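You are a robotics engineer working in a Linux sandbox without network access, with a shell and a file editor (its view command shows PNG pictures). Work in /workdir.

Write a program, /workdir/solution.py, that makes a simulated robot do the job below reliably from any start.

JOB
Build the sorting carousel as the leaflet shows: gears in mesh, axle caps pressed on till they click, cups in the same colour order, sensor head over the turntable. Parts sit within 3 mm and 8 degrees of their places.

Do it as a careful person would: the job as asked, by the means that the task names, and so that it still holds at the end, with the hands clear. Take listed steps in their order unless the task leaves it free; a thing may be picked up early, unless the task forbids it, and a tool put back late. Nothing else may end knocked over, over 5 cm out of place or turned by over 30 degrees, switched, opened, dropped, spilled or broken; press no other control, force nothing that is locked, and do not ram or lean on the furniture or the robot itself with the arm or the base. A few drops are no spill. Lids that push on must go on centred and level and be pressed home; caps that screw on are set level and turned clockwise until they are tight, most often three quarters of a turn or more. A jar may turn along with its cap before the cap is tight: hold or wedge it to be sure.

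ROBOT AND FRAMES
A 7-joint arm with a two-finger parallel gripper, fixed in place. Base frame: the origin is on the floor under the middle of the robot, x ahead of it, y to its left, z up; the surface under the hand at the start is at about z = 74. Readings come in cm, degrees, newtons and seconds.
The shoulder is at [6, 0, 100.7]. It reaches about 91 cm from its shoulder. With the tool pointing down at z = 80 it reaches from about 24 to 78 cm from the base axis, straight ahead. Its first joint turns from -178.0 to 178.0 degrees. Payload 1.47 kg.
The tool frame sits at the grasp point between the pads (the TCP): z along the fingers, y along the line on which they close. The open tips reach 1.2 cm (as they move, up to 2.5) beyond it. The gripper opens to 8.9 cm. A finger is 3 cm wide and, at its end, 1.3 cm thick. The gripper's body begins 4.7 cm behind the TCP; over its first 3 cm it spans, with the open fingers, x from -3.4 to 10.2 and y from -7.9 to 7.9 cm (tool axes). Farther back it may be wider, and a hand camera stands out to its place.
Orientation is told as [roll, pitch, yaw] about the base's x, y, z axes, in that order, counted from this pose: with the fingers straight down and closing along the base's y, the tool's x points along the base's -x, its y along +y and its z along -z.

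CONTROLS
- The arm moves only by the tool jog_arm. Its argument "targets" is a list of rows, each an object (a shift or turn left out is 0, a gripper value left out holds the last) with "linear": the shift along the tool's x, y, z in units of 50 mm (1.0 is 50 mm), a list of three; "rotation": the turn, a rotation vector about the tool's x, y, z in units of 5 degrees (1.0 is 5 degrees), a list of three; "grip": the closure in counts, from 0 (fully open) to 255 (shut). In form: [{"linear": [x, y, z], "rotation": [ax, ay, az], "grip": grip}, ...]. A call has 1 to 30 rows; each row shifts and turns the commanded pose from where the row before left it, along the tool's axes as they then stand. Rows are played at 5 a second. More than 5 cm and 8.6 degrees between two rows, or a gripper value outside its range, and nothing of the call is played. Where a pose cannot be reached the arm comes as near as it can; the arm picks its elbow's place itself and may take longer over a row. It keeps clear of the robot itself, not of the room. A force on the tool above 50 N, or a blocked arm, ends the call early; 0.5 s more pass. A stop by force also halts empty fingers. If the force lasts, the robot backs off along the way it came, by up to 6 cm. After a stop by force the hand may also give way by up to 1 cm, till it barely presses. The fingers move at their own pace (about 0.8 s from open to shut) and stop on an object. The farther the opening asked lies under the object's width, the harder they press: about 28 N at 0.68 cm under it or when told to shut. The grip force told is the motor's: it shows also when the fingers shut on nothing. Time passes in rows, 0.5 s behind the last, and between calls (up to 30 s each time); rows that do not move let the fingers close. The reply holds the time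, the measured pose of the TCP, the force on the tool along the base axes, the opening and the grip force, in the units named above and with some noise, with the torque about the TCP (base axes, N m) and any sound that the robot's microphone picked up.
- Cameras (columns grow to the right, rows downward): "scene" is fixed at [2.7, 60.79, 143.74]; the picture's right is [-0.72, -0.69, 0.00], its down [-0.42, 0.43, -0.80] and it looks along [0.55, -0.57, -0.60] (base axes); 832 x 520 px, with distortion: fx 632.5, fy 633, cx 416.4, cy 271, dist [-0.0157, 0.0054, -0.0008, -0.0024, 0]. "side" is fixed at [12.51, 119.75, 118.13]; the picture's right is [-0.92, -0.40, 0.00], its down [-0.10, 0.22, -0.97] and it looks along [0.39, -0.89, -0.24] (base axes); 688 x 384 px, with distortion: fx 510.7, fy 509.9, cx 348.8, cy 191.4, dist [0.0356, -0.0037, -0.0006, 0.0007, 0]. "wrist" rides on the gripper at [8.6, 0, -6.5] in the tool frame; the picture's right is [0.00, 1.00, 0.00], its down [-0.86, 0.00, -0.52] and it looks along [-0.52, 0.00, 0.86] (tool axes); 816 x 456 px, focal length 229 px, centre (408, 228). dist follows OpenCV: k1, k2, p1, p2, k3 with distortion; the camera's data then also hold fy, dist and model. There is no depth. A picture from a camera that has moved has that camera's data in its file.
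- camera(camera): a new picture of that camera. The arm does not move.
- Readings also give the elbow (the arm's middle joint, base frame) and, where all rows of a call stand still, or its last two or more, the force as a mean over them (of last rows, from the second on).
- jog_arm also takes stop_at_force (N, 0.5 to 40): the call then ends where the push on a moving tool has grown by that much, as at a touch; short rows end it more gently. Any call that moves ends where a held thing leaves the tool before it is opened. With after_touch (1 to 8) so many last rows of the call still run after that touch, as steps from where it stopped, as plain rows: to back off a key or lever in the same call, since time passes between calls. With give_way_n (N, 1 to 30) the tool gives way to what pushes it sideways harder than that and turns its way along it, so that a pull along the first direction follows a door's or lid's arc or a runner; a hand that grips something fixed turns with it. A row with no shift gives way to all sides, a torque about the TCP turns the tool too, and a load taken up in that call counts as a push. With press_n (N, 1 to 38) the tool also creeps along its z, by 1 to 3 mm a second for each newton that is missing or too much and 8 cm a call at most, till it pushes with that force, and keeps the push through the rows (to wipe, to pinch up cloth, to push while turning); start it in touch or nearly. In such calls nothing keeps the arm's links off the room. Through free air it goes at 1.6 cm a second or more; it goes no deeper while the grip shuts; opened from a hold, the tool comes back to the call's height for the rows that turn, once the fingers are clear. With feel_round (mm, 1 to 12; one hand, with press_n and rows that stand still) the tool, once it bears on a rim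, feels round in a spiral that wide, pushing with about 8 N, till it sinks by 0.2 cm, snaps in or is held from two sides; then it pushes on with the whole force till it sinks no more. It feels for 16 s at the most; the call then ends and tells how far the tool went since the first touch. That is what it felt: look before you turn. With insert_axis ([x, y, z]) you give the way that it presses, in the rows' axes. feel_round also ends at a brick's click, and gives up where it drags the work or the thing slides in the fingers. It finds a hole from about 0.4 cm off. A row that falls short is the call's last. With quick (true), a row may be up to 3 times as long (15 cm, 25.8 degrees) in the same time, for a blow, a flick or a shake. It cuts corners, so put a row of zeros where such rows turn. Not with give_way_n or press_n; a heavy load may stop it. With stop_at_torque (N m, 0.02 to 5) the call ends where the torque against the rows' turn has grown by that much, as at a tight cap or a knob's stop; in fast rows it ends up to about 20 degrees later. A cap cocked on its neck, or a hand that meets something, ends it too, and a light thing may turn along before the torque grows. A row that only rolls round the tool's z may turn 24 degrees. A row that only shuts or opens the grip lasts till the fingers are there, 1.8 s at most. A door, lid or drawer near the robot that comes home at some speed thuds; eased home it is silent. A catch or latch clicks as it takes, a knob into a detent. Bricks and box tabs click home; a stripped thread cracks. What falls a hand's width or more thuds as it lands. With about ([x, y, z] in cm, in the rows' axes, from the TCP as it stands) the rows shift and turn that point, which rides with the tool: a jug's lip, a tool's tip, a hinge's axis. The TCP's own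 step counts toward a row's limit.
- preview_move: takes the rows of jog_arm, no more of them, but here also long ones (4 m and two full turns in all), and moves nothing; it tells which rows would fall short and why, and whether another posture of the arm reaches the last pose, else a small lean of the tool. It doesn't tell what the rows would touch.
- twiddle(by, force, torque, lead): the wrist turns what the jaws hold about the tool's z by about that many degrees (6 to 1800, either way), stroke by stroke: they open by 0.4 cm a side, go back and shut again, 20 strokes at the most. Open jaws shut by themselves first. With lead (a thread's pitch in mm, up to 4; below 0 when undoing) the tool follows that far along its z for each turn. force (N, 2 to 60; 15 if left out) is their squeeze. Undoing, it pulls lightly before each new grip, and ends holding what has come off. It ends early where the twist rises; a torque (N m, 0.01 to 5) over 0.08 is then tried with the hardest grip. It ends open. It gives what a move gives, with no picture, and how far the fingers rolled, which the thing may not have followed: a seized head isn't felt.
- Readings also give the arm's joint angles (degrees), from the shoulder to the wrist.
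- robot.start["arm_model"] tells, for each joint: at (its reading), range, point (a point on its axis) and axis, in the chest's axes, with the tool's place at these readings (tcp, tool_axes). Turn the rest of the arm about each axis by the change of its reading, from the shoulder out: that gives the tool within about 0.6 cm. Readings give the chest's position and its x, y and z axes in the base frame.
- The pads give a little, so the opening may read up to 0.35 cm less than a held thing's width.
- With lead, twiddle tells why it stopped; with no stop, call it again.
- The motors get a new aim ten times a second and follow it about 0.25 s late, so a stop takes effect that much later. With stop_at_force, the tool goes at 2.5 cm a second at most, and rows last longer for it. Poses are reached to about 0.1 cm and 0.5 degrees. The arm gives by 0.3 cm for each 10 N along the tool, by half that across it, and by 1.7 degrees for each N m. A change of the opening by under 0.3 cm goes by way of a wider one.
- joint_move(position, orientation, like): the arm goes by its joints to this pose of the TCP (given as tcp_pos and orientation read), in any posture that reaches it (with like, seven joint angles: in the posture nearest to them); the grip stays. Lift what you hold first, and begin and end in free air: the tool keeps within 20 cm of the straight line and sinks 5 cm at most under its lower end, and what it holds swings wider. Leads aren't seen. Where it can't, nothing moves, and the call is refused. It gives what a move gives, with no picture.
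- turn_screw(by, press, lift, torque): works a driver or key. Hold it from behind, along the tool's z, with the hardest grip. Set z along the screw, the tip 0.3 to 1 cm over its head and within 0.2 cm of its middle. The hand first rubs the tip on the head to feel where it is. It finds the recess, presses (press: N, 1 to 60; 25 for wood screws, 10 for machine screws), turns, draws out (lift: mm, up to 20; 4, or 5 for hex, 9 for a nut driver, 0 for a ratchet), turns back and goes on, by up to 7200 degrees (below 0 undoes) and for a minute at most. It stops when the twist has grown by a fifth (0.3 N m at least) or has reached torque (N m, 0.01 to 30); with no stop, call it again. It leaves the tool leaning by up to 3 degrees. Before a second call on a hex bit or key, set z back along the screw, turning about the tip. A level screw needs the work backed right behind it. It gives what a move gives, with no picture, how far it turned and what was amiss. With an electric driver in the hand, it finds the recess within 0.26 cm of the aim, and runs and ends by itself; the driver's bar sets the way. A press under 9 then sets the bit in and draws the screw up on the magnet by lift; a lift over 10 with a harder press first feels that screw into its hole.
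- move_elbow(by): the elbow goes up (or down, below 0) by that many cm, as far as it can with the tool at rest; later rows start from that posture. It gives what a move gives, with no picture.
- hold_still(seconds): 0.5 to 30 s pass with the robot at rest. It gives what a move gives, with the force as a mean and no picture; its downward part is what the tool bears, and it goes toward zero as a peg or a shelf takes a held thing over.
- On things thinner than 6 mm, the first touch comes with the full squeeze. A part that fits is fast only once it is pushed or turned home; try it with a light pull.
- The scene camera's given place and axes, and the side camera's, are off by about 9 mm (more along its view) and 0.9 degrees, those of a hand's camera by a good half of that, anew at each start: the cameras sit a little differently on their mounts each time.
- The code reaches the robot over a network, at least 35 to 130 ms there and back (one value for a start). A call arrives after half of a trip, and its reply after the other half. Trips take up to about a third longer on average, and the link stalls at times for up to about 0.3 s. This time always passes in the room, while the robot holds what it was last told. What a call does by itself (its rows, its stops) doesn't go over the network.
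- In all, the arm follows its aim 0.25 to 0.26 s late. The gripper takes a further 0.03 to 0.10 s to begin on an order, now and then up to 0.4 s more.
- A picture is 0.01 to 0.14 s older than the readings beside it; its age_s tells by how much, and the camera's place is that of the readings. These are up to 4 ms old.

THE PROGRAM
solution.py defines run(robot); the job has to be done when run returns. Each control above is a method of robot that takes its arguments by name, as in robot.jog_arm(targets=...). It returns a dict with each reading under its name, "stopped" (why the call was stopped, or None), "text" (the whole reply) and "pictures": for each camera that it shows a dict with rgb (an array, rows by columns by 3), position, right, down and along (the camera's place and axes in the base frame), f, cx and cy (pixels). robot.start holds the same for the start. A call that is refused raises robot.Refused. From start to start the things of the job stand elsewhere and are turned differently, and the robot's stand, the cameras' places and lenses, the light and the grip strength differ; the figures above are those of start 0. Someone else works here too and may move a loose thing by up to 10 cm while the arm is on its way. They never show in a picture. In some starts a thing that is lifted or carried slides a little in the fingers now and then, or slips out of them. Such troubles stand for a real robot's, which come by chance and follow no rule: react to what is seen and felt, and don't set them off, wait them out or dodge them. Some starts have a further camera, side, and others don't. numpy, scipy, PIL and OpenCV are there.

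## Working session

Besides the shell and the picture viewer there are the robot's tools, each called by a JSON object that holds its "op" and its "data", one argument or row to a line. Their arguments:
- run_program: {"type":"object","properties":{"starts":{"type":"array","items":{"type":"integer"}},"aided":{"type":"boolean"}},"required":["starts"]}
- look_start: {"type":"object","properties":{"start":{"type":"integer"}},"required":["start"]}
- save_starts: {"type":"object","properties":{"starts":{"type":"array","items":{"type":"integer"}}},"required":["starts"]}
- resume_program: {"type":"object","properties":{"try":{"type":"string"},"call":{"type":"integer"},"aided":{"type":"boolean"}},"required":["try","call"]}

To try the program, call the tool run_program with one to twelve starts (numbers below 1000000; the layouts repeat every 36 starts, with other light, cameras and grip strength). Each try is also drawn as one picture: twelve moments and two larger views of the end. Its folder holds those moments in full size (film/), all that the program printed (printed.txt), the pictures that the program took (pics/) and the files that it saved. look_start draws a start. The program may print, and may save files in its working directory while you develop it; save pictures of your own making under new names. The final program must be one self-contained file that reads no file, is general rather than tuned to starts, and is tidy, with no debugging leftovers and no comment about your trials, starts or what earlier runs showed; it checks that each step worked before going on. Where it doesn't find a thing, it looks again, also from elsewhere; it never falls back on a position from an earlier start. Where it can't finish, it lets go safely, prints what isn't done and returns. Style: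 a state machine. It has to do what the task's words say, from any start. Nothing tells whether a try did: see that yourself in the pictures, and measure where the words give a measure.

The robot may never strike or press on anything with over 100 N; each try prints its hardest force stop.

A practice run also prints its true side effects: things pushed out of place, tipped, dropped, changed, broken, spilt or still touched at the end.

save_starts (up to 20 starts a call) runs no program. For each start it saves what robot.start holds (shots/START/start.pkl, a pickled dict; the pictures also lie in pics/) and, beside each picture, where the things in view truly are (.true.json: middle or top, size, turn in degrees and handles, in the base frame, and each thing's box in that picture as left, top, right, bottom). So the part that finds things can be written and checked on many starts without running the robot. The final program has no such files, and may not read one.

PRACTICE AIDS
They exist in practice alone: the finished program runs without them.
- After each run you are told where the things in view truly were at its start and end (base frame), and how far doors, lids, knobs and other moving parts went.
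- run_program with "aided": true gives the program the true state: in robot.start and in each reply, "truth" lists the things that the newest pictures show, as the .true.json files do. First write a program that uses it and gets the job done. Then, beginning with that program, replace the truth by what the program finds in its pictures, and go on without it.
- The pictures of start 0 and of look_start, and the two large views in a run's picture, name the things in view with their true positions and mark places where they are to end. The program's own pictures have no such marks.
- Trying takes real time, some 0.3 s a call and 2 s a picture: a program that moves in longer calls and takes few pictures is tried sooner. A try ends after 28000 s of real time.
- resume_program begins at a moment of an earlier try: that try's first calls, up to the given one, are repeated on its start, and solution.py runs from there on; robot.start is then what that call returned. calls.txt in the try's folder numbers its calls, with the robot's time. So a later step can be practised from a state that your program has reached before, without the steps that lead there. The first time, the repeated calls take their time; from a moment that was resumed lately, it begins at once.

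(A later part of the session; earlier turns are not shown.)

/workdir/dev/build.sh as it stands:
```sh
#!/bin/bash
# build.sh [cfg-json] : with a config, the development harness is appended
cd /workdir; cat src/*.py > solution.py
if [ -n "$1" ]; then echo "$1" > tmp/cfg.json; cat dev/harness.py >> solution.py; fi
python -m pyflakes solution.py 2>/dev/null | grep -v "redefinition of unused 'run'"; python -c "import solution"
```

```bash
cd /workdir; cat src/60_plan.py
```

```text
# ---------------------------------------------------------------- the leaflet's steps

GEAR_LEVEL = 2.4
SQUARE_LEVEL = 5.28
CAP_DEPTH = 0.9
TURNTABLE_FLOOR = 0.45
HEAD_DEPTH = 1.85


class Step:
    """A part to be put in its place.

    seats(world): the poses that are right for it; entry: how far above them it meets its guide;
    slack: how far above them it may be let go, to slide down its axle by itself;
    mates: the parts on whose turn the seats depend; play: how far it can shift on its seat;
    droop: the angles by which it may hang down there under its own weight.
    """

    def __init__(self, name, kind, seats, entry, slack=0.0, mates=(), play=0.03, droop=(0,)):
        self.name, self.kind, self.seats, self.entry = name, KINDS[kind], seats, entry
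        self.slack, self.mates, self.play, self.droop = slack, mates, play, droop


def on_plate(at, z, yaws):
    return lambda world: [world.plate @ standing(at[0], at[1], z, yaw) for yaw in yaws]


def in_mesh(name, driver):
    """The seats at which a gear's teeth stand in the gaps of its driver.

    The pinion's square is to stand square to the plate when the large gear's does.
    """
    def seats(world):
        line = heading(np.subtract(AXLES[name], AXLES[driver]))
        pitch = KINDS[name].pitch
        phase = (line + world.plate.yaw - world.built[driver].pose.yaw) / KINDS[driver].pitch
        yaws = line + 180 + (phase - 0.5 + np.arange(TEETH[name])) * pitch
        if name == 'pinion':
            yaws = yaws[abs(wrap(yaws - world.off_square('large gear') * TEETH['large gear'] / TEETH[name], 90)) < 7]
        return on_plate(AXLES[name], GEAR_LEVEL, yaws)(world)
    return seats


def on_square(gear, only_toward=None):
    """The seats on a gear's square; only the one that points nearest to a plate direction, if given."""
    def seats(world):
        yaws = world.built[gear].pose.yaw - world.plate.yaw + np.arange(0, 360, 90)
        if only_toward is not None:
            yaws = [min(yaws, key=lambda yaw: abs(wrap(yaw - only_toward)))]
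        return on_plate(AXLES[gear], SQUARE_LEVEL, yaws)(world)
    return seats


def on_turntable(number):
    def seats(world):
        turntable = world.built['turntable'].pose
        turntable = standing(*turntable.t, world.plate.yaw - world.off_square('turntable'))
        return [turntable @ standing(*SEATS[number], TURNTABLE_FLOOR, yaw) for yaw in ANY_YAW]
    return seats


def on_axle(name, kind, axle, z, seats, **more):
    return Step(name, kind, seats, AXLES[axle][2] - z, **more)


def bush_step(axle):
    return on_axle(f'bush for the {axle}', 'bush', axle, PLATE_TOP, on_plate(AXLES[axle], PLATE_TOP, ANY_YAW), slack=2.0)


def gear_step(name, *mates):
    seats = in_mesh(name, mates[0]) if mates else on_plate(AXLES[name], GEAR_LEVEL, range(0, 360, 90))
    return on_axle(name, name, name, GEAR_LEVEL, seats, slack=0.75, mates=mates)


def cap_step(axle):
    z = AXLES[axle][2] - CAP_DEPTH
    return on_axle(f'cap for the {axle}', 'cap', axle, z, on_plate(AXLES[axle], z, ANY_YAW))


ANY_YAW = range(0, 360, 15)
STEPS = [
    *[bush_step(axle) for axle in AXLES],
    gear_step('large gear'), gear_step('medium gear', 'large gear'),
    gear_step('small gear', 'medium gear'), gear_step('pinion', 'small gear', 'large gear'),
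    cap_step('medium gear'), cap_step('small gear'),
    on_axle('turntable', 'turntable', 'large gear', SQUARE_LEVEL, on_square('large gear'), mates=['large gear']),
    on_axle('crank', 'crank', 'pinion', SQUARE_LEVEL, on_square('pinion', only_toward=-90),
            mates=['pinion'], play=0.1, droop=(0, 5, 10, 15)),
    cap_step('large gear'), cap_step('pinion'),
    *[Step(f'{colour} cup', f'{colour} cup', on_turntable(k), 0.6, mates=['turntable'], play=0.12)
      for k, colour in enumerate(CUP_COLOURS)],
    Step('mast', 'mast', on_plate(SOCKET, PLATE_TOP, range(0, 360, 90)), SOCKET_TOP - PLATE_TOP),
    Step('sensor head', 'sensor head', on_plate(SOCKET, PLATE_TOP + MAST_LENGTH - HEAD_DEPTH, [0]), HEAD_DEPTH,
         play=0.15, droop=(0, 4)),
]


# ---------------------------------------------------------------- choosing a grasp

PICK_ROOM, RELEASE_ROOM = 1.4, 0.7


class Grasp:
    """The tool's pose in a part's own frame, and the part's width between the fingers."""

    def __init__(self, tool, width, cost):
        self.tool, self.width, self.cost = tool, width, cost


def grasps(kind):
    """The ways to hold a part that lies ready. The mast is taken at a slant, so that the hand can stand it up.

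    The pads' lower corners are behind the part's middle, by less the more the hand leans.
    """
    for side, width, at in kind.grips:
        if kind.name == 'mast':
            ways = [(lean, width / 2 - 0.2, abs(lean + 45) / 50) for lean in (-35, -45, -55)]
        else:
            ways = [(0, 1.5 + off, off ** 2) for off in (0, -0.65, 0.65, -0.95, 0.95)]
            ways += [(lean, 0.25 / np.tan(np.radians(lean)), lean / 25 + (lean / 25) ** 2)
                     for lean in (10, 17, 24, 30, 36, 43)]
        for lean, behind, cost in ways:
            R, corner = leaning(side, lean), np.array([*at, kind.hold]) - behind * toward(side)
            yield Grasp(Pose(R, corner - R @ (-1.5, 0, tip_reach(width))), width, cost + width / 20)


def waist_grasps(kind):
    """The ways to take a fallen part across its waist, from any direction and with any spot of the pads."""
    for (side, width, at), lean in itertools.product(kind.girths if kind.waist else (), range(0, 360, 12)):
        R = leaning(side, lean)
        for off, depth in itertools.product((0, -0.5, 0.5, -0.9, 0.9), (0.3, 0.6, 1.1)):
            tool = Pose(R, (*at, kind.waist) - R @ (off, 0, tip_reach(width) - depth))
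            yield Grasp(tool, width, off ** 2 + 0.3 / depth + width / 20)


def setting(kind, grasp):
    """The best (cost, lean, height of the tool) for setting a part on the table, the right way up or nearer to it."""
    hand, options = hand_corners(grasp.width), []
    for lean in (-26, -18, -10, 0, 10, 17, 24, 30, 36, 45, 52, 58):
        tool = Pose(leaning(0, lean))
        part = tool @ grasp.tool.inverse()
        foot = part(kind.shape.corners)[:, 2].min()
        lowest = min(foot, tool(hand)[:, 2].min() - 0.1)
        options.append((kind.askew(part.R) / 15 + 2 * (foot - lowest), lean, -lowest))
    return min(options)


class Planner:
    """Weighs tool poses by reach and by the room around the hand. From HOPELESS on, a pose won't do."""

    HOPELESS = 10

    def __init__(self, world, but=None):
        self.world, self.known = world, {}
        self.obstacles, self.surroundings = world.obstacles(but), world.surroundings()

    def cost(self, tool, opening):
        key = (*tool.t.round(2), *tool.R.round(2).ravel(), opening)
            cost = max(strain(tool), strain(tool.raised(5)))
            if cost < 40:
                near = self.obstacles[length(self.obstacles - tool.t) < 15]
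                cost += 3 * penalty(-clearance(tool, opening, near), -0.8, -0.15)
                cost += 0.5 * penalty(-clearance(tool, opening, self.surroundings), -4, -0.5)
            self.known[key] = cost

    def placing(self, step, seats, grasp):
        """The best (cost, seat, height above it to let go at) for a part in this grasp."""
        drops = [drop for drop in (0, 0.4, 0.75, 1.3, 2.0) if drop <= step.slack]
        best = (np.inf, None, 0)
        for drop in drops:
            for seat in seats if 1.5 * drop < best[0] else ():
                cost = 1.5 * drop + self.cost(seat.raised(drop) @ grasp.tool, grasp.width + RELEASE_ROOM)
                if cost < best[0]:
                    best = (cost, seat, drop)
        return best

    def parking(self, kind, grasp):
        """The tool's pose for setting a part down on a free spot of the table."""
        _, lean, height = setting(kind, grasp)
        spots, room = self.world.free_spots()
        room -= length(kind.shape.corners - kind.shape.middle).max()
        middle, options = grasp.tool.inverse()(kind.shape.middle), []
        for k, twist in itertools.product(np.argsort(-room)[:60], (0, -30, 30, -60, 60)):
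            R = leaning(heading(spots[k] - SHOULDER) + twist, lean)
            tool = Pose(R, spots[k] - R @ middle * (1, 1, 0) + height * UP)
            cost = self.cost(tool, grasp.width + RELEASE_ROOM) + 2 * penalty(-room[k], -7, -1) + abs(twist) / 100
            options.append((cost + self.world.off_plate(spots[k]) / 50, tool))
        return min(options, key=first)[1]

    def picking(self, part, ways, onward, now, failed):
        """The best (cost, pose of the part, grasp) of the ways to take a part, unlike the tool poses that failed.

        onward(grasp) is the cost of what is to be done with the part.
        """
        options = []
        for pose, grasp in itertools.product(same_poses(part), ways):
            tool = pose @ grasp.tool
            slant = abs(tool.R[2, 1])
            if slant < 0.4 and tool.R[2, 2] < -0.48 and tool(hand_corners(grasp.width))[:, 2].min() > TABLE + 0.08:
                cost = grasp.cost + 5 * slant + abs(twist_of(tool) - twist_of(now)) / 400
                cost += 2 * sum(length(tool.t - old.t) < 2 and abs(tool.R[:, 1] @ old.R[:, 1]) > 0.85 for old in failed)
                options.append((cost, pose, grasp))
        best = (np.inf, part.pose, None)
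        for cost, pose, grasp in sorted(options, key=first):
            tool, opening = pose @ grasp.tool, min(grasp.width + PICK_ROOM, WIDEST)
            if cost < best[0]:
                cost += self.cost(tool, opening)
            if cost < best[0]:
                cost += 0.3 * self.cost(back_off(tool, 5), opening) + onward(grasp)
            if cost < best[0]:
                best = (cost, pose, grasp)
        return best


def same_poses(part):
    """The part's pose and, for one that is the same at both ends, its pose end for end."""
    if part.kind.name != 'mast':
        return [part.pose]
    return [part.pose, part.pose.turned((0, 0, 180), part.middle)]
```

```bash
cd /workdir; cat src/70_job.py; cat dev/sum.sh dev/lg.sh dev/ed.py; ls runs
```

```text
# ---------------------------------------------------------------- the job, as a state machine

SURVEY = ((0, -24, 20), (-28, -22, 20), (-28, -2, 30), (0, -4, 30), (30, -2, 30), (30, -22, 20))
TROUBLES_PER_STEP = 10


class Builder:
    """Each state is a method that does one thing, checks it and returns the next state.

    find_plate > calibrate > survey, then for each step of the leaflet
    next_step > inspect > choose > approach > pick > carry > insert > (snap, align) > release > check,
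    and at last finish. Trouble leads to recover > (put_down) > search > scan > examine, from there by
    rescue > pick > put_down > search if the part has fallen over, and after too many tries to give_up.
    """

    def __init__(self, robot):
        self.arm = Arm(robot)
        self.guess = self.world = None
        self.step = self.part = self.grasp = self.seat = None
        self.drop, self.troubles, self.looks, self.fallen = 0.0, 0, 0, False
        self.failed, self.lookouts, self.suspects, self.examined, self.reviewed = [], [], [], [], []

    # ------------------------------------------------------------ getting about

    def holding(self):
        return bool(self.grasp) and self.arm.grip == 255 and abs(self.arm.opening + 0.1 - self.grasp.width) < 0.5

    def expect_holding(self):
        if not self.holding():
            raise Trouble('the part has left the fingers')

    def lowest(self, tool):
        """The height of the lowest point of the hand and of what it holds."""
        points = hand_corners(min(self.arm.opening, 2.0))
        if self.holding():
            points = np.vstack([points, self.grasp.tool.inverse()(self.step.kind.shape.corners)])
        return tool(points)[:, 2].min()

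    def aloft(self, tool):
        """This tool pose, raised if need be to pass over everything."""
        return tool.raised(max(0, self.world.ceiling - self.lowest(tool)))

    def regain_posture(self):
        """Takes a contorted arm high over the table's near edge, and unwinds it there."""
        arm, home = self.arm, self.world.plate((0, self.world.near_edge + 8, 30))
        for position in (np.r_[arm.aim.t[:2], home[2]], home):
            arm.play(glide(arm.aim, Pose(arm.aim.R, position), 3))
        arm.unwind(home)

    def travel(self, goal):
        """Goes up, across and down. The hand turns nearer to the plate if it lacks room on the way."""
        if self.arm.contorted:
            self.regain_posture()
        start, end = self.aloft(self.arm.aim), self.aloft(goal)
        walls = self.world.surroundings()

        def room(poses):
            return min(clearance(pose, WIDEST / 2, walls) for pose in poses)

        across = glide(start, end)
        if room(across) < min(2.5, room([start, end]) - 0.3):
            middle = self.world.plate((0, -5, 0))
            vias = [pointing(np.r_[middle[:2], pose.t[2]], pose.R[:, 2], twist_of(pose)) for pose in (start, end)]
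            across = max(across, glide(start, vias[0]) + glide(*vias) + glide(vias[1], end), key=room)
        up = glide(self.arm.aim, start) if start.t[2] > self.arm.aim.t[2] + 0.05 else []
        down = glide(end, goal) if end.t[2] > goal.t[2] + 0.05 else []
        self.arm.follow(up + [self.aloft(pose) for pose in across] + down)

    def let_go(self):
        """Opens the fingers a little, rises straight up and opens them wide."""
        arm = self.arm
        if self.grasp and arm.grip == 255:
            arm.set_opening(self.grasp.width + RELEASE_ROOM)
        arm.move(self.aloft(arm.aim), 2.5)
        arm.set_opening(WIDEST)

    def lookout(self, place, twist=0, back=5):
        """A tool pose low over a place, which leans or rises as far as the reach and the room make it.

        The farther it stands back, the more squarely the camera looks down.
        """
        planner, options = Planner(self.world), []
        for lean, rise in itertools.product((0, 15, 30, 45), (0, 6, 14)):
            tool = back_off(reaching(place, lean, twist), max(7, self.world.ceiling - place[2]) + rise)
            tool = self.aloft(tool.moved(-back * tool.R[:, 0]))
            options.append((planner.cost(tool, WIDEST) + lean / 20 + rise / 4, tool))
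        return min(options, key=first)[1]

    def look_from(self, tool):
        self.arm.ask_opening(WIDEST)
        self.travel(tool)
        return self.arm.look()

    def kinds_left(self):
        return list({step.kind: None for step in STEPS if step.name not in self.world.built})

    def candidates(self):
        return [part for part in self.world.loose if part.kind is self.step.kind]

    # ------------------------------------------------------------ getting to know the place

    def find_plate(self):
        """Looks for the plate in the first picture, and failing that from other places."""
        arm = self.arm
        self.guess = None if self.troubles else find_plate(arm.view_of(arm.robot.start['pictures']['wrist']))
        arm.unwind(arm.pose.t)
        for direction in (0, 35, -35, 70, -70):
            if not self.guess:
                arm.move(viewpoint(SHOULDER + 45 * toward(direction + 7 * self.troubles), 35, height=30))
                self.guess = find_plate(arm.look())
        if not self.guess:
            raise Trouble('the plate is not to be found')
        return self.calibrate

    def calibrate(self):
        """Measures the plate, and how the camera sits on the hand, from five sides."""
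        arm, views = self.arm, []
        place = self.guess.t - (3 + self.troubles) * toward(heading(self.guess.t - SHOULDER))
        for lean, twist, height in ((30, 0, 17), (0, 130, 15), (10, 60, 19), (10, -60, 19), (0, -130, 15)):
            arm.move(viewpoint(place, lean, twist, height))
            views.append(arm.look())
        fit, mount = self.calibration = calibrate(views, self.guess)
        if fit.match < 0.6:
            raise Trouble('the pictures of the plate do not agree')
        arm.mount = mount
        self.world = World(fit.pose, table_colour_around(views, fit.pose))
        for view in views:
            self.world.note(view, (), np.inf)
        return self.survey

    def survey(self):
        """Looks over the whole table."""
        for x, y, lean in SURVEY:
            self.arm.move(viewpoint(self.world.plate((x, y, 0)), lean))
            self.world.note(self.arm.look(), self.kinds_left(), np.inf)
        return self.next_step

    # ------------------------------------------------------------ one part

    def next_step(self):
        self.step = next((step for step in STEPS if step.name not in self.world.built), None)
        self.part, self.grasp, self.troubles, self.failed = None, None, 0, []
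        return self.inspect if self.step else self.finish

    def inspect(self):
        """Measures the turn of the parts that the next one has to engage."""
        world, unseen = self.world, list(self.step.mates)
        self.turn_fits = []
        for twist in (0, 70, -70):
            view = unseen and self.look_from(self.lookout(world.built[unseen[0]].middle, twist))
            for name in tuple(unseen):
                mate = world.built[name]
                fit = fit_turn(view, mate, world.assembly(but=mate))
                self.turn_fits.append((fit.match, wrap(fit.pose.yaw - mate.pose.yaw, min(mate.kind.period, 90))))
                if fit.match > 0.4:
                    world.turn_built(name, wrap(fit.pose.yaw - mate.pose.yaw, mate.kind.period))
                    unseen.remove(name)
        if unseen:
            raise Trouble(f'the {unseen[0]} is not to be seen in its place')
        return self.choose

    def choose(self):
        """Chooses a part that was seen clearly. Those next to the plate go first, while there is room."""
        if not self.candidates():
            return self.search
        self.part = max(self.candidates(),
                        key=lambda part: min(part.sureness, 0.6) - self.world.off_plate(part.middle) / 200)
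        self.looks, self.fallen = 0, False
        return self.approach

    def plan_pick(self):
        """Chooses the grasp, with a view to the part's seat or to setting a fallen part right. Gives the tool's pose."""
        planner, step, kind = Planner(self.world, self.part), self.step, self.step.kind
        ways, seats = [*grasps(kind), *waist_grasps(kind)] if self.fallen else grasps(kind), step.seats(self.world)

        def onward(grasp):
            return (setting(kind, grasp) if self.fallen else planner.placing(step, seats, grasp))[0]

        self.cost, self.part.pose, self.grasp = planner.picking(self.part, ways, onward, self.arm.aim, self.failed)
        if self.cost > 7 * Planner.HOPELESS:
            raise Trouble('the part is out of reach')
        return self.part.pose @ self.grasp.tool

    def over(self, tool):
        """The pose from which to look at a part, and to go down to it."""
        return back_off(tool, max(4, TABLE + 5.2 - tool(hand_corners(2.0))[:, 2].min()))

    def approach(self):
        """Goes over the part and measures it closely."""
        arm, world = self.arm, self.world
        arm.tidy_elbow()
        tool = self.plan_pick()
        arm.ask_opening(self.grasp.width + PICK_ROOM)
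        self.travel(self.over(tool))
        view = arm.look()
        masks = world.note(view, self.kinds_left())
        part = min(self.candidates(), default=None, key=lambda part: length(part.middle - self.part.middle))
        if not part or length(part.middle - self.part.middle) > 3:
            return self.choose
        fit = fit_resting(view, part.kind, part.pose, world.assembly())
        self.part, part.pose, part.sureness = part, fit.pose, judge(view, masks, part.kind, fit)
        if part.sureness < 0.42:
            world.loose.remove(part)
            self.failed.append(tool)
            raise Trouble('the part is not clear to see')
        over, self.looks = self.over(self.plan_pick()), self.looks + 1
        elsewhere = length(over.t - arm.aim.t) > 1.5 or length(turn_between(over.R, arm.aim.R)) > 25
        if elsewhere and self.looks < 3:
            return self.approach
        if elsewhere:
            self.travel(over)
        return self.pick

    def pick(self):
        """Goes down gently, shuts the fingers and checks the width of what they hold."""
        arm, part = self.arm, self.part
        tool = part.pose @ self.grasp.tool
        self.failed.append(tool)
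        arm.ask_opening(self.grasp.width + PICK_ROOM)
        arm.move(above(tool, 3.9), 1.5)
        if not arm.creep(tool, 8, 0.5):
            raise Trouble('the fingers met something')
        arm.settle(tool, 0.1)
        arm.set_opening(0)
        if abs(arm.opening + 0.15 - self.grasp.width) > 0.35:
            raise Trouble('nothing of the right width is between the fingers')
        self.failed.pop()
        self.grasp.tool = part.pose.inverse() @ tool.moved((arm.pose.t - tool.t) @ tool.R * (1, 0, 1) @ tool.R.T)
        self.world.take(part)
        self.looks = 0
        return self.put_down if self.fallen else self.carry

    def carry(self):
        """Takes the part over its seat, and looks whether it has slid in the fingers.

        The mast, seen nearly end on, is left to be felt into its socket.
        """
        arm, step, grasp = self.arm, self.step, self.grasp
        self.cost, self.seat, self.drop = Planner(self.world).placing(step, step.seats(self.world), grasp)
        if self.looks and self.cost > Planner.HOPELESS:
            raise Trouble('the part has slid too far in the fingers')
        self.travel(self.aloft(self.seat @ grasp.tool))
        self.expect_holding()
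        if step.kind.name == 'mast':
            return self.insert
        view = arm.look()
        still, slid = self.in_hand = fit_held(view, step.kind, grasp.tool.inverse(), arm.opening)
        before, now = view.tool @ grasp.tool.inverse(), slid.pose
        shift = now(step.kind.shape.middle) - before(step.kind.shape.middle)
        across, swing = length(np.cross(shift, unit(now.t - view.camera.t))), length(turn_between(before.R, now.R))
        if slid.match < max(still.match + 0.12, 0.45) or across < 0.15 and swing < 4 or self.looks == 3:
            return self.insert
        grasp.tool = now.inverse() @ view.tool
        self.looks += 1
        return self.carry

    def gap(self):
        """How far the held part is above its seat."""
        return (self.arm.pose @ self.grasp.tool.inverse()).t[2] - self.seat.t[2]

    def insert(self):
        """Lowers the part gently onto its seat, and feels for the way where it catches."""
        arm, step = self.arm, self.step
        tool = self.seat @ self.grasp.tool
        home = self.drop + (0.35 if step.kind.name == 'cap' else 0.2)
        arm.move(tool.raised(step.entry + 0.45), 1.5)
        arm.settle(tool.raised(step.entry + 0.45))
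        for force in (7, 11):
            if self.gap() > home and self.holding():
                arm.creep(arm.aim.raised(self.drop - 0.2 - self.gap()), force)
        for _ in range(3):
            if self.gap() > home + 0.2 and self.holding():
                arm.press(12, feel_round=4)
        self.expect_holding()
        if self.gap() > home + 0.2 or length((arm.pose.t - tool.t)[:2]) > 0.6 and 'turntable' not in step.mates:
            raise Trouble('the part does not go home')
        if step.kind.name == 'cap':
            return self.snap
        return self.align if 'turntable' in (step.name, *step.mates) else self.release

    def snap(self):
        """Presses a cap on, a little harder each time, till it is heard to snap."""
        arm = self.arm
        for _ in range(12):
            if 'snap' not in arm.heard and arm.force[2] < 28 and self.gap() > -0.4 and self.holding():
                arm.play([arm.aim.raised(-0.1 * k) for k in (1, 2, 2)])
        snapped = 'snap' in arm.heard
        arm.ease()
        if not snapped:
            raise Trouble('the cap did not snap on')
        return self.release

    def align(self):
        """Turns the turntable, by its hub or by the cup just set in, to stand as in the leaflet."""
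        arm, world = self.arm, self.world
        axle = world.built['large gear'].pose.t

        def off_square(pose):
            return wrap(world.plate.yaw - (pose.yaw if self.step.name == 'turntable' else heading(pose.t - axle) - 45), 90)

        angle = off_square(arm.pose @ self.grasp.tool.inverse())
        if abs(angle) > 2.5:
            arm.ease()
            arm.play([arm.aim.turned((0, 0, part), axle) for part in np.linspace(0, angle, 12)], stop_at_torque=0.5)
        angle = off_square(self.seat) - off_square(arm.pose @ self.grasp.tool.inverse())
        self.seat = self.seat.turned((0, 0, angle), axle)
        if 'turntable' in world.built:
            world.turn_built('turntable', angle)
        return self.release

    def release(self):
        self.world.built[self.step.name] = Part(self.step.kind, self.seat)
        self.let_go()
        return self.check

    def check(self):
        """Looks, if need be from several sides, whether the part sits on its seat."""
        step, world = self.step, self.world
        placed = world.built[step.name]
        self.checked = []
        for twist in (None, 0, 70, -70):
            view = self.arm.look() if twist is None else self.look_from(self.lookout(placed.middle, twist))
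            seated, *raised = [fit_seated(view, step, self.seat, height, world.assembly(but=placed))
                               for height in (0, 0.5, 1.0)]
            self.checked.append([seated, *raised])
            high = max(raised, key=lambda fit: fit.match)
            if high.match > max(seated.match + 0.25, 0.6) and high.pose.t[2] > self.seat.t[2] + 0.4:
                break
            if seated.match > 0.45 or step.kind.name == 'cap':
                placed.pose = self.seat @ standing(0, 0, 0, seated.numbers[5])
                return self.next_step
        del world.built[step.name]
        raise Trouble('the part is not to be seen on its seat')

    def finish(self):
        """Takes the hand well clear and looks once more at the parts that no cap holds."""
        world = self.world
        view = self.look_from(viewpoint(world.plate((0, -12, 0)), 25, height=20))
        self.final = {}
        for step in STEPS[-6:]:
            placed = world.built[step.name]
            fit = self.final[step.name] = fit_seated(view, step, placed.pose, 0, world.assembly(but=placed))
            if fit.match < 0.4 and step.name not in self.reviewed:
                self.reviewed.append(step.name)
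                self.step, self.seat = step, placed.pose
                return self.check
        print('The carousel is built.')

    # ------------------------------------------------------------ when something goes wrong

    def advance(self, state):
        """Runs one state and returns the next."""
        try:
            return state()
        except (Trouble, self.arm.robot.Refused) as trouble:
            print(f'{self.step.name if self.step else "getting ready"}: {trouble}')
            self.trouble = trouble
            self.troubles += 1
            return self.recover if self.troubles < TROUBLES_PER_STEP else self.give_up

    def recover(self):
        """Frees the hand, and goes on from what is known."""
        if not self.world:
            return self.find_plate
        if self.holding():
            return self.put_down
        self.let_go()
        if not self.step:
            return self.finish if self.world.built else self.survey
        if self.step.name in self.world.built:
            return self.check
        return self.inspect if not self.part and self.candidates() else self.search

    def put_down(self):
        """Sets the part on a free spot, to take it anew."""
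        tool = Planner(self.world).parking(self.step.kind, self.grasp)
        self.travel(self.aloft(tool))
        self.expect_holding()
        self.arm.move(tool.raised(3), 2.5)
        self.arm.creep(tool.raised(-0.05), 4, 0.5)
        self.let_go()
        return self.search

    def search(self):
        """Lists where to look for the part: below the hand, where it last lay, and all over, each time a little differently."""
        world, twist = self.world, 35 * ((self.troubles + 1) % 3 - 1)
        places = [self.arm.pose.t]
        if self.part:
            world.take(self.part)
            places.append(self.part.middle)
        self.lookouts = [self.lookout(np.r_[place[:2], TABLE], twist) for place in places]
        shift = 6 * toward(140 * self.troubles + 180)
        self.lookouts += [viewpoint(world.plate((x, y, 0) + shift), lean, twist, 15) for x, y, lean in SURVEY]
        self.grasp, self.suspects, self.examined = None, [], []
        return self.scan

    def scan(self):
        """Goes on looking till something is likely to be the part. What is less likely is examined at the end."""
        self.suspects = [(score, place) for score, place in self.suspects
                         if all(length(place - old) > 2 for old in self.examined) and len(self.examined) < 6]
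        if any(score > 0.7 or not self.lookouts for score, _ in self.suspects):
            return self.examine
        if self.lookouts:
            self.suspects += self.world.suspects(self.look_from(self.lookouts.pop(0)), self.step.kind)
            return self.scan
        if self.candidates():
            return self.inspect
        raise Trouble('the part is not to be found')

    def examine(self):
        """Measures from three sides whether the part is at a suspected place, and how it lies there."""
        world, kind, (_, place) = self.world, self.step.kind, max(self.suspects, key=first)
        self.examined.append(place)
        views = [self.look_from(self.lookout(place, twist, 0)) for twist in (-110, 0, 110)]
        part = self.examination = fit_fallen(views, [world.unexplained(view, kind) for view in views], kind, place, world.assembly())
        if part.sureness < 0.4:
            return self.scan
        seat = min(self.step.seats(world), key=lambda seat: length(turn_between(seat.R, part.pose.R)))
        if length(seat.t - part.pose.t) < 0.3 and length(turn_between(seat.R, part.pose.R)) < 20 and kind.name != 'cap':
            world.built[self.step.name] = Part(kind, seat)
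            return self.next_step
        self.part = part
        self.fallen = kind.askew(part.pose.R) > 10 or part.corners[:, 2].min() > TABLE + 0.4
        if self.fallen:
            return self.rescue
        part.pose = kind.ready(part.middle, heading(part.pose.R[:, 2 if kind.name == 'mast' else 0]))
        world.loose.append(part)
        return self.inspect

    def rescue(self):
        """Goes over a part that has fallen over, or onto something, to take it to a free spot."""
        self.troubles += 1
        if self.troubles > TROUBLES_PER_STEP:
            return self.give_up
        tool = self.plan_pick()
        self.arm.ask_opening(self.grasp.width + PICK_ROOM)
        self.travel(above(tool, 5))
        return self.pick

    def give_up(self):
        """Sets down what is held, takes the hand clear and tells what is not done."""
        for action in (self.put_down,) * self.holding() + (self.let_go,) * bool(self.world):
            try:
                action()
            except (Trouble, self.arm.robot.Refused) as trouble:
                print(f'while giving up: {trouble}')
        built = self.world.built if self.world else ()
        print('Not done:', ', '.join(step.name for step in STEPS if step.name not in built) or 'the last look')


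def run(robot):
    builder = Builder(robot)
    state = builder.find_plate
    while state:
        state = builder.advance(state)
#!/bin/bash
# sum.sh run : one line per step, plus whatever was unusual
python - "$@" <<'PY'
import sys,re
for run in sys.argv[1:]:
    print('==',run); row=''
    for l in open(f'/workdir/runs/{run}/log.txt'):
        l=re.sub(r' +',' ',l.strip()); g=lambda p:(re.search(p,l) or [0,''])[1]
        if l.startswith('calibrate'): print(l[:140])
        elif l.startswith('inspect') and 'match' in l: row+=' I'+g(r'match (\S+)')
        elif l.startswith('approach'): row+=' A'+g(r'sure (\S+)')+'/c'+g(r'cost (\S+)')+'/l'+g(r'lean (\S+)')
        elif l.startswith('carry'): row+=' C#'+g(r'->(\d+)')+' c'+g(r'cost (\S+)')+' '+g(r'still (\S+)')+'/'+g(r'slid (\S+)')
        elif 'feel_round' in l: row+=' FEEL'
        elif l.startswith('insert'): row+=' g'+g(r'gap (\S+)')
        elif l.startswith('snap'): row+=' s'+g(r'gap (\S+)')
        elif l.startswith('check'): print(g(r'\[(.*?)\]').replace(' for the','').replace(' gear','')+':'+row,'K#'+g(r'->(\d+)'),g(r'match (\[.*?\])').replace(', ',' ')); row=''
        elif l.startswith('examine'): row+=' E#'+g(r'->(\d+)')+' '+g(r'sure (\S+)')+'/a'+g(r'askew (\S+)')+'/z'+g(r'low (\S+)')
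        elif l.startswith('rescue'): row+=' R'+g(r'cost (\S+)')+'/l'+g(r'lean (\S+)')+'>'+g(r'put \S+ lean (\S+)')+'/a'+g(r'askew (\S+)')
        elif l.startswith('SKIP'): print(l+':'+row); row=''
        elif l.startswith('TROUBLE'): row+=' !!'+l[8:48]+'!!'
        elif l.startswith(('survey','put_down','finish','give_up')): row+=' <'+l.split()[0]+g(r'->(\d+)')+'>'
        elif l.startswith(('Traceback','File')) or 'Error' in l: print(l[:200])
        if 'heard' in l and 'heard: snap' not in l and 'thud' not in l: row+=' #'+g(r'#(\d+)')+' '+g(r'heard: (.*?)( \||$)')
    print(row)
PY
#!/bin/bash
# lg.sh run [from-pattern] [lines] : compact log
f=/workdir/runs/$1/log.txt
sed -e 's/; the commanded pose[^|]*//' -e 's/the force on the tool changed by as much as was asked/FORCE/' -e 's/ j37 [^ ]* [^ ]* [0-9.]*s//' -e "s/{'stop_at_force': \([0-9]*\)}/f\1/" -e 's/jog_ //' -e 's/mean force: [^|]*$//' -e 's/^    //' -e 's/  */ /g' $f | grep -v -e "camera off" -e '^next_step' -e '^release' -e '^pick \[' | { if [ -n "$2" ]; then grep -A${3:-30} -m1 "$2"; else cat; fi; } | cut -c1-${4:-260}
def sub(f,a,b):
    f='/workdir/'+(f if '/' in f else 'src/'+f); s=open(f).read(); assert s.count(a)==1,(f,a,s.count(a)); open(f,'w').write(s.replace(a,b))
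def between(f,a,z,b):
    f='/workdir/'+(f if '/' in f else 'src/'+f); s=open(f).read(); assert s.count(a)==1,(f,a,s.count(a)); i=s.index(a); j=s.index(z,i) if z else len(s); open(f,'w').write(s[:i]+b+s[j:])
002_start1
003_start0
006_start0
007_start0
008_start0
009_start0
010_start0
010_start4
011_start0
011_start4
012_start0
012_start4
013_start1
013_start2
013_start3
013_start5
014_start1
014_start3
014_start5
014_start6
015_start1
015_start18
015_start6
015_start7
016_start8
016_start9
```

```bash
cd /workdir; cp -r src tmp/src_017; dev/build.sh '{}'
```

```text
(no output)
```

{"op": "run_program", "data": {
  "starts": [19,20,14,18]
}}

```text
start 19: the program ran to its end; ended at 2589 s after 765 calls; force stops 0; side effects: none; picture: runs/017_start19/film.png
truly, at the start (base frame, cm): large gear middle [65.2, -17.4, 75.9], turned 151.0 degrees; medium gear middle [66.7, -39.0, 74.5], turned 28.0 degrees; small gear middle [57.5, -28.8, 74.5], turned 26.0 degrees; pinion middle [49.5, -39.0, 75.9], turned 76.0 degrees; brass bush middle [46.8, -11.9, 74.7], turned -89.0 degrees; brass bush middle [37.9, -11.2, 74.7], turned 37.0 degrees; brass bush middle [48.3, -30.1, 74.7], turned -87.0 degrees; brass bush middle [43.9, 0.2, 74.7], turned 21.0 degrees; turntable middle [58.3, 31.9, 75.5], turned -4.0 degrees; red sorting cup middle [40.1, 28.5, 75.2], turned 103.0 degrees; green sorting cup middle [54.2, 43.6, 75.2], turned 6.0 degrees; blue sorting cup middle [69.5, 26.7, 75.2], turned 170.0 degrees; yellow sorting cup middle [48.3, 13.6, 75.2], turned 142.0 degrees; crank handle middle [39.8, 8.3, 75.8], turned 10.0 degrees; square mast middle [39.3, -22.1, 74.7], turned 18.0 degrees; sensor head middle [57.1, -37.6, 75.2],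 turned 72.0 degrees
truly, at the end (base frame, cm): large gear middle [61.0, 8.2, 78.3], turned 0.0 degrees; medium gear middle [59.0, 2.0, 76.9], turned -40.0 degrees; small gear middle [62.0, -1.4, 76.9], turned -4.0 degrees; pinion middle [60.2, -4.7, 78.3], turned 173.0 degrees; brass bush middle [61.0, 8.2, 75.7], turned -10.0 degrees; brass bush middle [62.0, -1.4, 75.7], turned -19.0 degrees; brass bush middle [60.2, -4.7, 75.7], turned -54.0 degrees; brass bush middle [59.0, 2.0, 75.7], turned -42.0 degrees; turntable middle [61.0, 8.2, 80.8], turned -92.0 degrees; red sorting cup middle [63.9, 5.0, 81.0], turned -20.0 degrees; green sorting cup middle [64.2, 11.1, 81.0], turned 43.0 degrees; blue sorting cup middle [58.2, 11.3, 81.0], turned 123.0 degrees; yellow sorting cup middle [57.9, 5.3, 81.0], turned 124.0 degrees; crank handle middle [58.8, -4.5, 81.1], turned 173.0 degrees; square mast middle [61.0, 16.7, 80.1], turned 180.0 degrees; sensor head middle [61.0, 14.4, 84.5], turned -90.0 degrees
medium gear: the arm did not get there (stopped in row 14: the held thing left the tool; the commanded pose is now the measured one)
red cup: the arm did not get there (stopped in row 15: the held thing left the tool; the commanded pose is now the measured one)
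mast: the part is not to be seen on its seat
mast: the part is not to be found
mast: the part is not to be found
mast: the part is not to be found
mast: the part is not to be found
mast: the part is not to be found
mast: the part is not to be found
mast: the part is not to be found
mast: the part is not to be found
mast: the part is not to be found
Not done: mast
real 2887 calls 764

start 20: the program ran to its end; ended at 3047 s after 852 calls; force stops 1, the hardest at 50 N; side effects: none; picture: runs/017_start20/film.png
truly, at the start (base frame, cm): large gear middle [60.2, -26.3, 75.9], turned 142.0 degrees; medium gear middle [63.8, -42.1, 74.5], turned -95.0 degrees; small gear middle [49.6, -36.0, 74.5], turned 108.0 degrees; pinion middle [44.1, -7.7, 75.9], turned -102.0 degrees; brass bush middle [37.4, 2.8, 74.7], turned 37.0 degrees; brass bush middle [42.7, -21.2, 74.7], turned -118.0 degrees; brass bush middle [37.0, -11.2, 74.7], turned -111.0 degrees; brass bush middle [38.5, -46.5, 74.7], turned 96.0 degrees; turntable middle [58.9, 31.5, 75.5], turned 179.0 degrees; red sorting cup middle [38.2, 23.4, 75.2], turned -22.0 degrees; green sorting cup middle [54.6, 18.2, 75.2], turned 157.0 degrees; blue sorting cup middle [30.9, 29.6, 75.2], turned 166.0 degrees; yellow sorting cup middle [47.7, 38.1, 75.2], turned -59.0 degrees; crank handle middle [52.9, -43.2, 75.8], turned 148.0 degrees; square mast middle [31.9, -29.1, 74.7], turned -11.0 degrees; sensor head middle [37.5, -39.5, 75.2], turned -131.0 degrees
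truly, at the end (base frame, cm): large gear middle [56.0, 3.2, 78.3], turned 179.0 degrees; medium gear middle [54.0, -3.1, 76.9], turned 178.0 degrees; small gear middle [57.0, -6.4, 76.9], turned 86.0 degrees; pinion middle [55.2, -9.7, 78.3], turned -4.0 degrees; brass bush middle [54.0, -3.0, 75.7], turned 9.0 degrees; brass bush middle [56.0, 3.2, 75.7], turned -151.0 degrees; brass bush middle [57.0, -6.4, 75.7], turned -88.0 degrees; brass bush middle [55.2, -9.7, 75.7], turned -162.0 degrees; turntable middle [56.0, 3.2, 80.8], turned 88.0 degrees; red sorting cup middle [59.0, 0.0, 81.0], turned -114.0 degrees; green sorting cup middle [59.2, 6.1, 81.0], turned 141.0 degrees; blue sorting cup middle [53.1, 6.3, 81.0], turned 75.0 degrees; yellow sorting cup middle [53.0, 0.3, 81.0], turned -31.0 degrees; crank handle middle [53.8, -9.6, 81.1], turned 176.0 degrees; square mast middle [56.0, 11.6, 80.1], turned 180.0 degrees; sensor head middle [56.0, 9.3, 84.5], turned -90.0 degrees
pinion: nothing of the right width is between the fingers
cap for the large gear: the arm did not get there (stopped in row 13: the held thing left the tool; the commanded pose is now the measured one)
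mast: the part is not to be seen on its seat
mast: the part is not clear to see
mast: the arm did not get there (stopped in row 11: the force on the tool passed its limit at 50 N (the readings are from after the stop); the commanded pose is now the measured one)
mast: the part is not to be found
mast: the part is not to be found
mast: the part is out of reach
mast: the part is not to be found
mast: the part is not to be found
mast: the part is not to be found
mast: the part is not to be found
Not done: mast
real 3462 calls 851

start 14: the program ran to its end; ended at 1448 s after 500 calls; force stops 0; side effects: none; picture: runs/017_start14/film.png
truly, at the start (base frame, cm): large gear middle [58.8, -13.8, 75.9], turned 154.0 degrees; medium gear middle [75.9, -40.8, 74.5], turned 67.0 degrees; small gear middle [59.5, -27.1, 74.5], turned 12.0 degrees; pinion middle [48.1, -24.2, 75.9], turned -52.0 degrees; brass bush middle [50.3, 11.3, 74.7], turned 105.0 degrees; brass bush middle [49.3, -35.3, 74.7], turned 127.0 degrees; brass bush middle [60.1, -4.2, 74.7], turned 150.0 degrees; brass bush middle [46.4, -14.7, 74.7], turned -34.0 degrees; turntable middle [82.5, 26.1, 75.5], turned -56.0 degrees; red sorting cup middle [54.6, 17.5, 75.2], turned -72.0 degrees; green sorting cup middle [58.4, 7.1, 75.2], turned -123.0 degrees; blue sorting cup middle [67.7, 15.5, 75.2], turned -13.0 degrees; yellow sorting cup middle [55.1, 26.6, 75.2], turned -73.0 degrees; crank handle middle [56.2, -47.3, 75.8], turned -66.0 degrees; square mast middle [60.2, -37.6, 74.7], turned 28.0 degrees; sensor head middle [69.8, -24.8, 75.2], turned -74.0 degrees
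truly, at the end (base frame, cm): large gear middle [71.0, -1.9, 78.3], turned 1.0 degrees; medium gear middle [69.0, -8.0, 76.9], turned 177.0 degrees; small gear middle [72.0, -11.4, 76.9], turned -26.0 degrees; pinion middle [70.2, -14.7, 78.3], turned 175.0 degrees; brass bush middle [69.0, -8.0, 75.7], turned 52.0 degrees; brass bush middle [72.0, -11.4, 75.7], turned 162.0 degrees; brass bush middle [71.0, -1.8, 75.7], turned 78.0 degrees; brass bush middle [70.2, -14.7, 75.7], turned -52.0 degrees; turntable middle [71.0, -1.8, 80.8], turned -89.0 degrees; red sorting cup middle [74.1, -4.8, 81.0], turned 19.0 degrees; green sorting cup middle [73.9, 1.3, 81.0], turned 120.0 degrees; blue sorting cup middle [68.0, 1.1, 81.0], turned -71.0 degrees; yellow sorting cup middle [68.1, -4.9, 81.0], turned -57.0 degrees; crank handle middle [68.8, -14.7, 81.1], turned 175.0 degrees; square mast middle [71.0, 6.6, 80.1], turned 180.0 degrees; sensor head middle [71.0, 4.3, 84.5], turned -90.0 degrees
mast: the part is not to be seen on its seat
mast: the part is not clear to see
mast: the fingers met something
mast: the fingers met something
mast: the fingers met something
mast: the arm did not get there (None)
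Not done: mast
real 1509 calls 499

start 18: the program ran to its end; ended at 1780 s after 580 calls; force stops 0; side effects: none; picture: runs/017_start18/film.png
truly, at the start (base frame, cm): large gear middle [72.6, -30.2, 75.9], turned -32.0 degrees; medium gear middle [66.6, -56.4, 74.5], turned -74.0 degrees; small gear middle [50.0, -26.6, 74.5], turned 144.0 degrees; pinion middle [68.0, -44.4, 75.9], turned 73.0 degrees; brass bush middle [40.5, 7.3, 74.7], turned -161.0 degrees; brass bush middle [52.2, -15.9, 74.7], turned -50.0 degrees; brass bush middle [62.7, -37.1, 74.7], turned -55.0 degrees; brass bush middle [58.4, -32.3, 74.7], turned -38.0 degrees; turntable middle [68.4, 18.8, 75.5], turned -100.0 degrees; red sorting cup middle [51.9, -0.5, 75.2], turned -25.0 degrees; green sorting cup middle [44.4, 12.7, 75.2], turned 89.0 degrees; blue sorting cup middle [45.1, 28.2, 75.2], turned -53.0 degrees; yellow sorting cup middle [56.1, 26.0, 75.2], turned -27.0 degrees; crank handle middle [54.6, -39.4, 75.8], turned -3.0 degrees; square mast middle [42.7, -37.7, 74.7], turned 15.0 degrees; sensor head middle [45.6, -53.0, 75.2], turned -177.0 degrees
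truly, at the end (base frame, cm): large gear middle [66.0, -6.8, 78.3], turned -92.0 degrees; medium gear middle [64.0, -13.0, 76.9], turned 57.0 degrees; small gear middle [67.0, -16.4, 76.9], turned 102.0 degrees; pinion middle [65.3, -19.7, 78.3], turned 4.0 degrees; brass bush middle [65.2, -19.7, 75.7], turned 137.0 degrees; brass bush middle [64.0, -13.0, 75.7], turned -138.0 degrees; brass bush middle [67.0, -16.4, 75.7], turned -41.0 degrees; brass bush middle [66.0, -6.8, 75.7], turned -19.0 degrees; turntable middle [66.0, -6.8, 80.8], turned 179.0 degrees; red sorting cup middle [69.0, -9.9, 81.0], turned -121.0 degrees; green sorting cup middle [69.1, -3.8, 81.0], turned 118.0 degrees; blue sorting cup middle [63.1, -3.8, 81.0], turned -128.0 degrees; yellow sorting cup middle [62.9, -9.8, 81.0], turned -14.0 degrees; crank handle middle [63.8, -19.8, 81.1], turned -176.0 degrees; square mast middle [66.0, 1.6, 80.1], turned 180.0 degrees; sensor head middle [66.0, -0.7, 84.5], turned -90.0 degrees
bush for the large gear: the arm did not get there (stopped in row 15: the held thing left the tool; the commanded pose is now the measured one)
cap for the small gear: the arm did not get there (stopped in row 13: the held thing left the tool; the commanded pose is now the measured one)
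mast: the part is not to be seen on its seat
mast: nothing of the right width is between the fingers
mast: the arm did not get there (stopped in row 25: the arm was blocked (hand on something outside); the commanded pose is now the measured one)
mast: the part is not to be found
mast: the arm did not get there (None)
mast: the part is not to be found
mast: the part is out of reach
mast: the part is out of reach
Not done: mast
real 1837 calls 579
```

```bash
cd /workdir; dev/sum.sh 017_start19 017_start20 | cut -c1-330; grep -h '^finish' runs/017_start*/log.txt | cut -c1-250
```

```text
== 017_start19
calibrate [None] ->11 cpu 2.5 match 0.93 [ 0.46 0.11 2.79 -0.29 -0.12 -0.01 0.19 0.16 0.55] plate [60.96 4.61 74. ] -90.21
bush large: <survey23> A0.86/c2.69/l10 C#30 c2.01 0.79/0.77 g1.28 K#36 [0.88 0.7 0.57]
bush medium: A0.92/c0.94/l0 C#45 c0.91 0.87/0.86 g0.21 K#55 [0.8 0.57 0.39]
bush small: A0.93/c0.94/l0 C#63 c0.83 0.88/0.88 g0.24 K#69 [0.68 0.39 0.49]
bush pinion: A0.92/c0.94/l0 C#77 c0.85 0.80/0.81 g0.13 K#83 [0.74 0.35 0.5]
large: A0.85/c0.13/l0 C#91 c0.00 0.82/0.83 g0.02 K#99 [0.93 0.91 0.22]
medium: I0.86/-0.1 A0.98/c0.97/l10 C#108 c0.00 0.82/0.83 !!the arm did not get there (stopped in ro!! E#121 0.98/a0/z0.00 I0.85/-0.0 A0.99/c0.70/l0 C#131 c0.00 0.12/0.93 C#133 c0.00 0.94/0.93 g0.02 K#140 [0.98 0.98 0.27]
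small: I0.97/-0.2 A0.97/c2.34/l0 C#149 c1.44 0.89/0.89 g0.31 K#159 [0.98 0.31 0.27]
pinion: I0.92/-0.1,0.88/1.1 A0.86/c0.84/l10 A0.86/c0.76/l10 C#172 c0.01 0.83/0.84 g-0.03 K#181 [0.87 0.87 0.44]
cap medium: A0.78/c4.37/l10 C#191 c1.55 0.95/0.95 g0.07 s-0.05 K#201 [0.93 0.92 0.55]
cap small: A1.00/c1.46/l0 C#209 c1.70 0.97/0.97 g0.07 s-0.01 K#219 [0.75 0.32 0.32]
turntable: I0.90/-0.1 A0.79/c0.14/l0 C#228 c0.00 0.68/0.68 g0.02 K#234 [0.84 0.84 0.17]
crank: I0.81/0.2 A0.83/c0.73/l0 C#247 c0.63 0.83/0.81 g-0.01 K#255 [0.35 0.64 0.41 0.75 0.76 0.55]
cap large: A0.95/c1.30/l10 C#263 c0.43 1.00/1.00 g0.07 s-0.01 K#272 [1.0 1.0 0.23]
cap pinion: A1.00/c0.86/l0 C#280 c0.82 0.98/0.98 g0.06 s-0.04 K#290 [0.35 0.15 0.21]
red cup: I0.85/0.0 A0.90/c0.91/l0 C#298 c0.77 0.98/0.98 !!the arm did not get there (stopped in ro!! E#309 0.85/a0/z0.00 I0.84/-0.0 A0.89/c0.91/l0 C#318 c0.82 0.87/0.90 g0.19 K#330 [0.9 0.49 0.35]
green cup: I0.80/-0.6 A0.84/c0.92/l0 C#340 c0.72 0.82/0.84 g0.04 K#347 [0.94 0.93 0.31]
blue cup: I0.75/0.3 A0.84/c0.94/l0 C#358 c0.82 0.89/0.87 g0.03 K#368 [0.86 0.88 0.26]
yellow cup: I0.65/0.1 A0.92/c0.95/l0 C#379 c0.68 0.85/0.86 g0.01 K#385 [0.9 0.68 0.22]
mast: A0.97/c0.34/l35 C#392 c0.00 0.85/0.86 g0.08 K#399 [0.98 0.94 0.89]
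sensor head: A0.99/c0.16/l0 A0.98/c0.16/l0 C#409 c0.00 0.90/0.93 g0.05 K#419 [0.99 0.99 0.56]
mast: <finish421> K#428 [0.0 0.0 0.0 0.0 0.0 0.0 0.0 0.0 0.0 0.0 0.0 0.0]
 !!the part is not to be seen on its seat!! E#451 0.06/a31/z3.84 !!the part is not to be found!! E#473 0.23/a1/z-0.22 E#480 0.03/a45/z1.35 !!the part is not to be found!! E#505 0.02/a3/z7.56 E#512 0.26/a0/z0.93 E#519 0.25/a1/z0.17 E#530 0.25/a2/z-1.08 E#537 0.07/a1/z3.00 E#544 0.30/a62/z-0.37 !!the part is not to be found!! !!th
== 017_start20
calibrate [None] ->11 cpu 2.3 match 0.92 [ 0.49 0.61 0.02 -0.13 0.6 0.36 0.03 -0.01 -0.09] plate [55.99 -0.39 74. ] -89.98
bush large: <survey23> A0.93/c2.69/l10 C#30 c2.03 0.77/0.77 g1.07 K#36 [0.87 0.88 0.64]
bush medium: A0.88/c0.94/l0 C#46 c0.91 0.72/0.81 g0.10 K#53 [0.87 0.79 0.44]
bush small: A0.98/c0.94/l0 C#60 c0.78 0.76/0.80 g0.27 K#68 [0.79 0.57 0.57]
bush pinion: A0.94/c1.47/l0 C#76 c0.88 0.49/0.78 C#79 c0.15 0.68/0.72 FEEL FEEL FEEL g-0.55 K#89 [0.87 0.52 0.57]
large: A0.79/c0.13/l0 C#100 c0.00 0.74/0.76 g-0.09 K#107 [0.9 0.88 0.2]
medium: I0.84/-0.0 A0.97/c0.83/l10 C#117 c0.00 0.90/0.91 g-0.01 K#125 [0.96 0.97 0.28]
small: I0.93/-0.2 A0.94/c2.76/l10 C#134 c2.34 0.87/0.87 g0.01 K#141 [0.93 0.93 0.29]
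pinion: I0.89/0.1,0.88/0.0 A0.79/c0.41/l0 !!nothing of the right width is between th!! E#161 0.77/a0/z0.00 I0.93/-0.1,0.87/0.0 A0.73/c0.39/l0 C#170 c0.22 0.85/0.86 g-0.01 K#176 [0.82 0.82 0.4]
cap medium: A0.71/c6.79/l30 C#186 c1.17 0.94/0.92 g0.08 s-0.03 K#197 [1.0 0.67 0.67]
cap small: A1.00/c1.46/l0 C#205 c1.43 0.97/0.97 g0.11 s-0.04 K#214 [0.69 0.25 0.31]
turntable: I0.83/-0.1 A0.75/c0.14/l0 C#225 c0.00 0.63/0.63 g0.02 K#235 [0.81 0.77 0.12]
crank: I0.79/0.4 A0.83/c0.75/l0 C#244 c0.26 0.85/0.75 g0.02 K#251 [0.64 0.66 0.33]
cap large: A1.00/c1.34/l0 C#257 c1.37 0.85/0.75 !!the arm did not get there (stopped in ro!! E#268 1.00/a90/z0.04 R3.28/l-6>58/a26 <put_down278> E#286 1.00/a0/z0.00 A0.99/c1.32/l10 C#295 c0.47 0.98/0.95 g0.13 s-0.01 K#306 [0.88 0.32 0.33]
cap pinion: A1.00/c0.86/l0 C#316 c0.82 1.00/1.00 g0.10 s-0.01 K#325 [0.37 0.23 0.34]
red cup: I0.83/0.0 A0.78/c0.91/l0 C#335 c0.48 0.80/0.81 g0.04 K#342 [0.91 0.4 0.35]
green cup: I0.77/-1.1 A0.75/c0.91/l0 C#355 c0.82 0.68/0.66 g0.02 K#362 [0.9 0.86 0.3]
blue cup: I0.67/-0.2 A0.85/c0.91/l0 C#372 c0.72 0.76/0.78 g0.04 K#379 [0.77 0.74 0.24]
yellow cup: I0.61/-0.0 A0.91/c0.93/l0 C#388 c0.92 0.64/0.64 g0.02 K#395 [0.84 0.84 0.24]
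mast: A0.77/c0.36/l35 C#405 c0.00 0.64/0.64 g0.07 K#412 [0.89 0.85 0.8]
sensor head: A0.97/c0.12/l0 C#420 c0.00 0.84/0.84 g0.05 K#428 [0.92 0.84 0.41]
mast: <finish430> K#437 [0.0 0.0 0.0 0.0 0.0 0.0 0.0 0.0 0.0 0.0 0.0 0.0]
 !!the part is not to be seen on its seat!! A0.41/c44.81/l45 !!the part is not clear to see!! A0.96/c58.67/l45 !!the arm did not get there (stopped in ro!! E#487 0.13/a1/z-0.29 E#494 0.08/a61/z-0.28 E#501 0.06/a2/z-0.50 E#510 0.34/a1/z1.03 E#521 0.24/a1/z-1.30 E#529 0.07/a0/z4.63 !!the part is not to be found!! E#554 0.04/a58/z-
finish [mast] ->368 cpu 0.7 red cup 0.62/280; green cup 0.66/208; blue cup 0.69/280; yellow cup 1.00/280; mast 0.00/0
finish [mast] ->395 cpu 0.6 red cup 0.70/280; green cup 0.65/179; blue cup 0.84/280; yellow cup 1.00/280; mast 0.00/0
finish [mast] ->421 cpu 0.6 red cup 0.85/280; green cup 0.59/194; blue cup 0.88/280; yellow cup 0.98/280; mast 0.00/0
finish [mast] ->430 cpu 0.6 red cup 0.71/280; green cup 0.61/196; blue cup 0.75/231; yellow cup 0.98/280; mast 0.00/0
```

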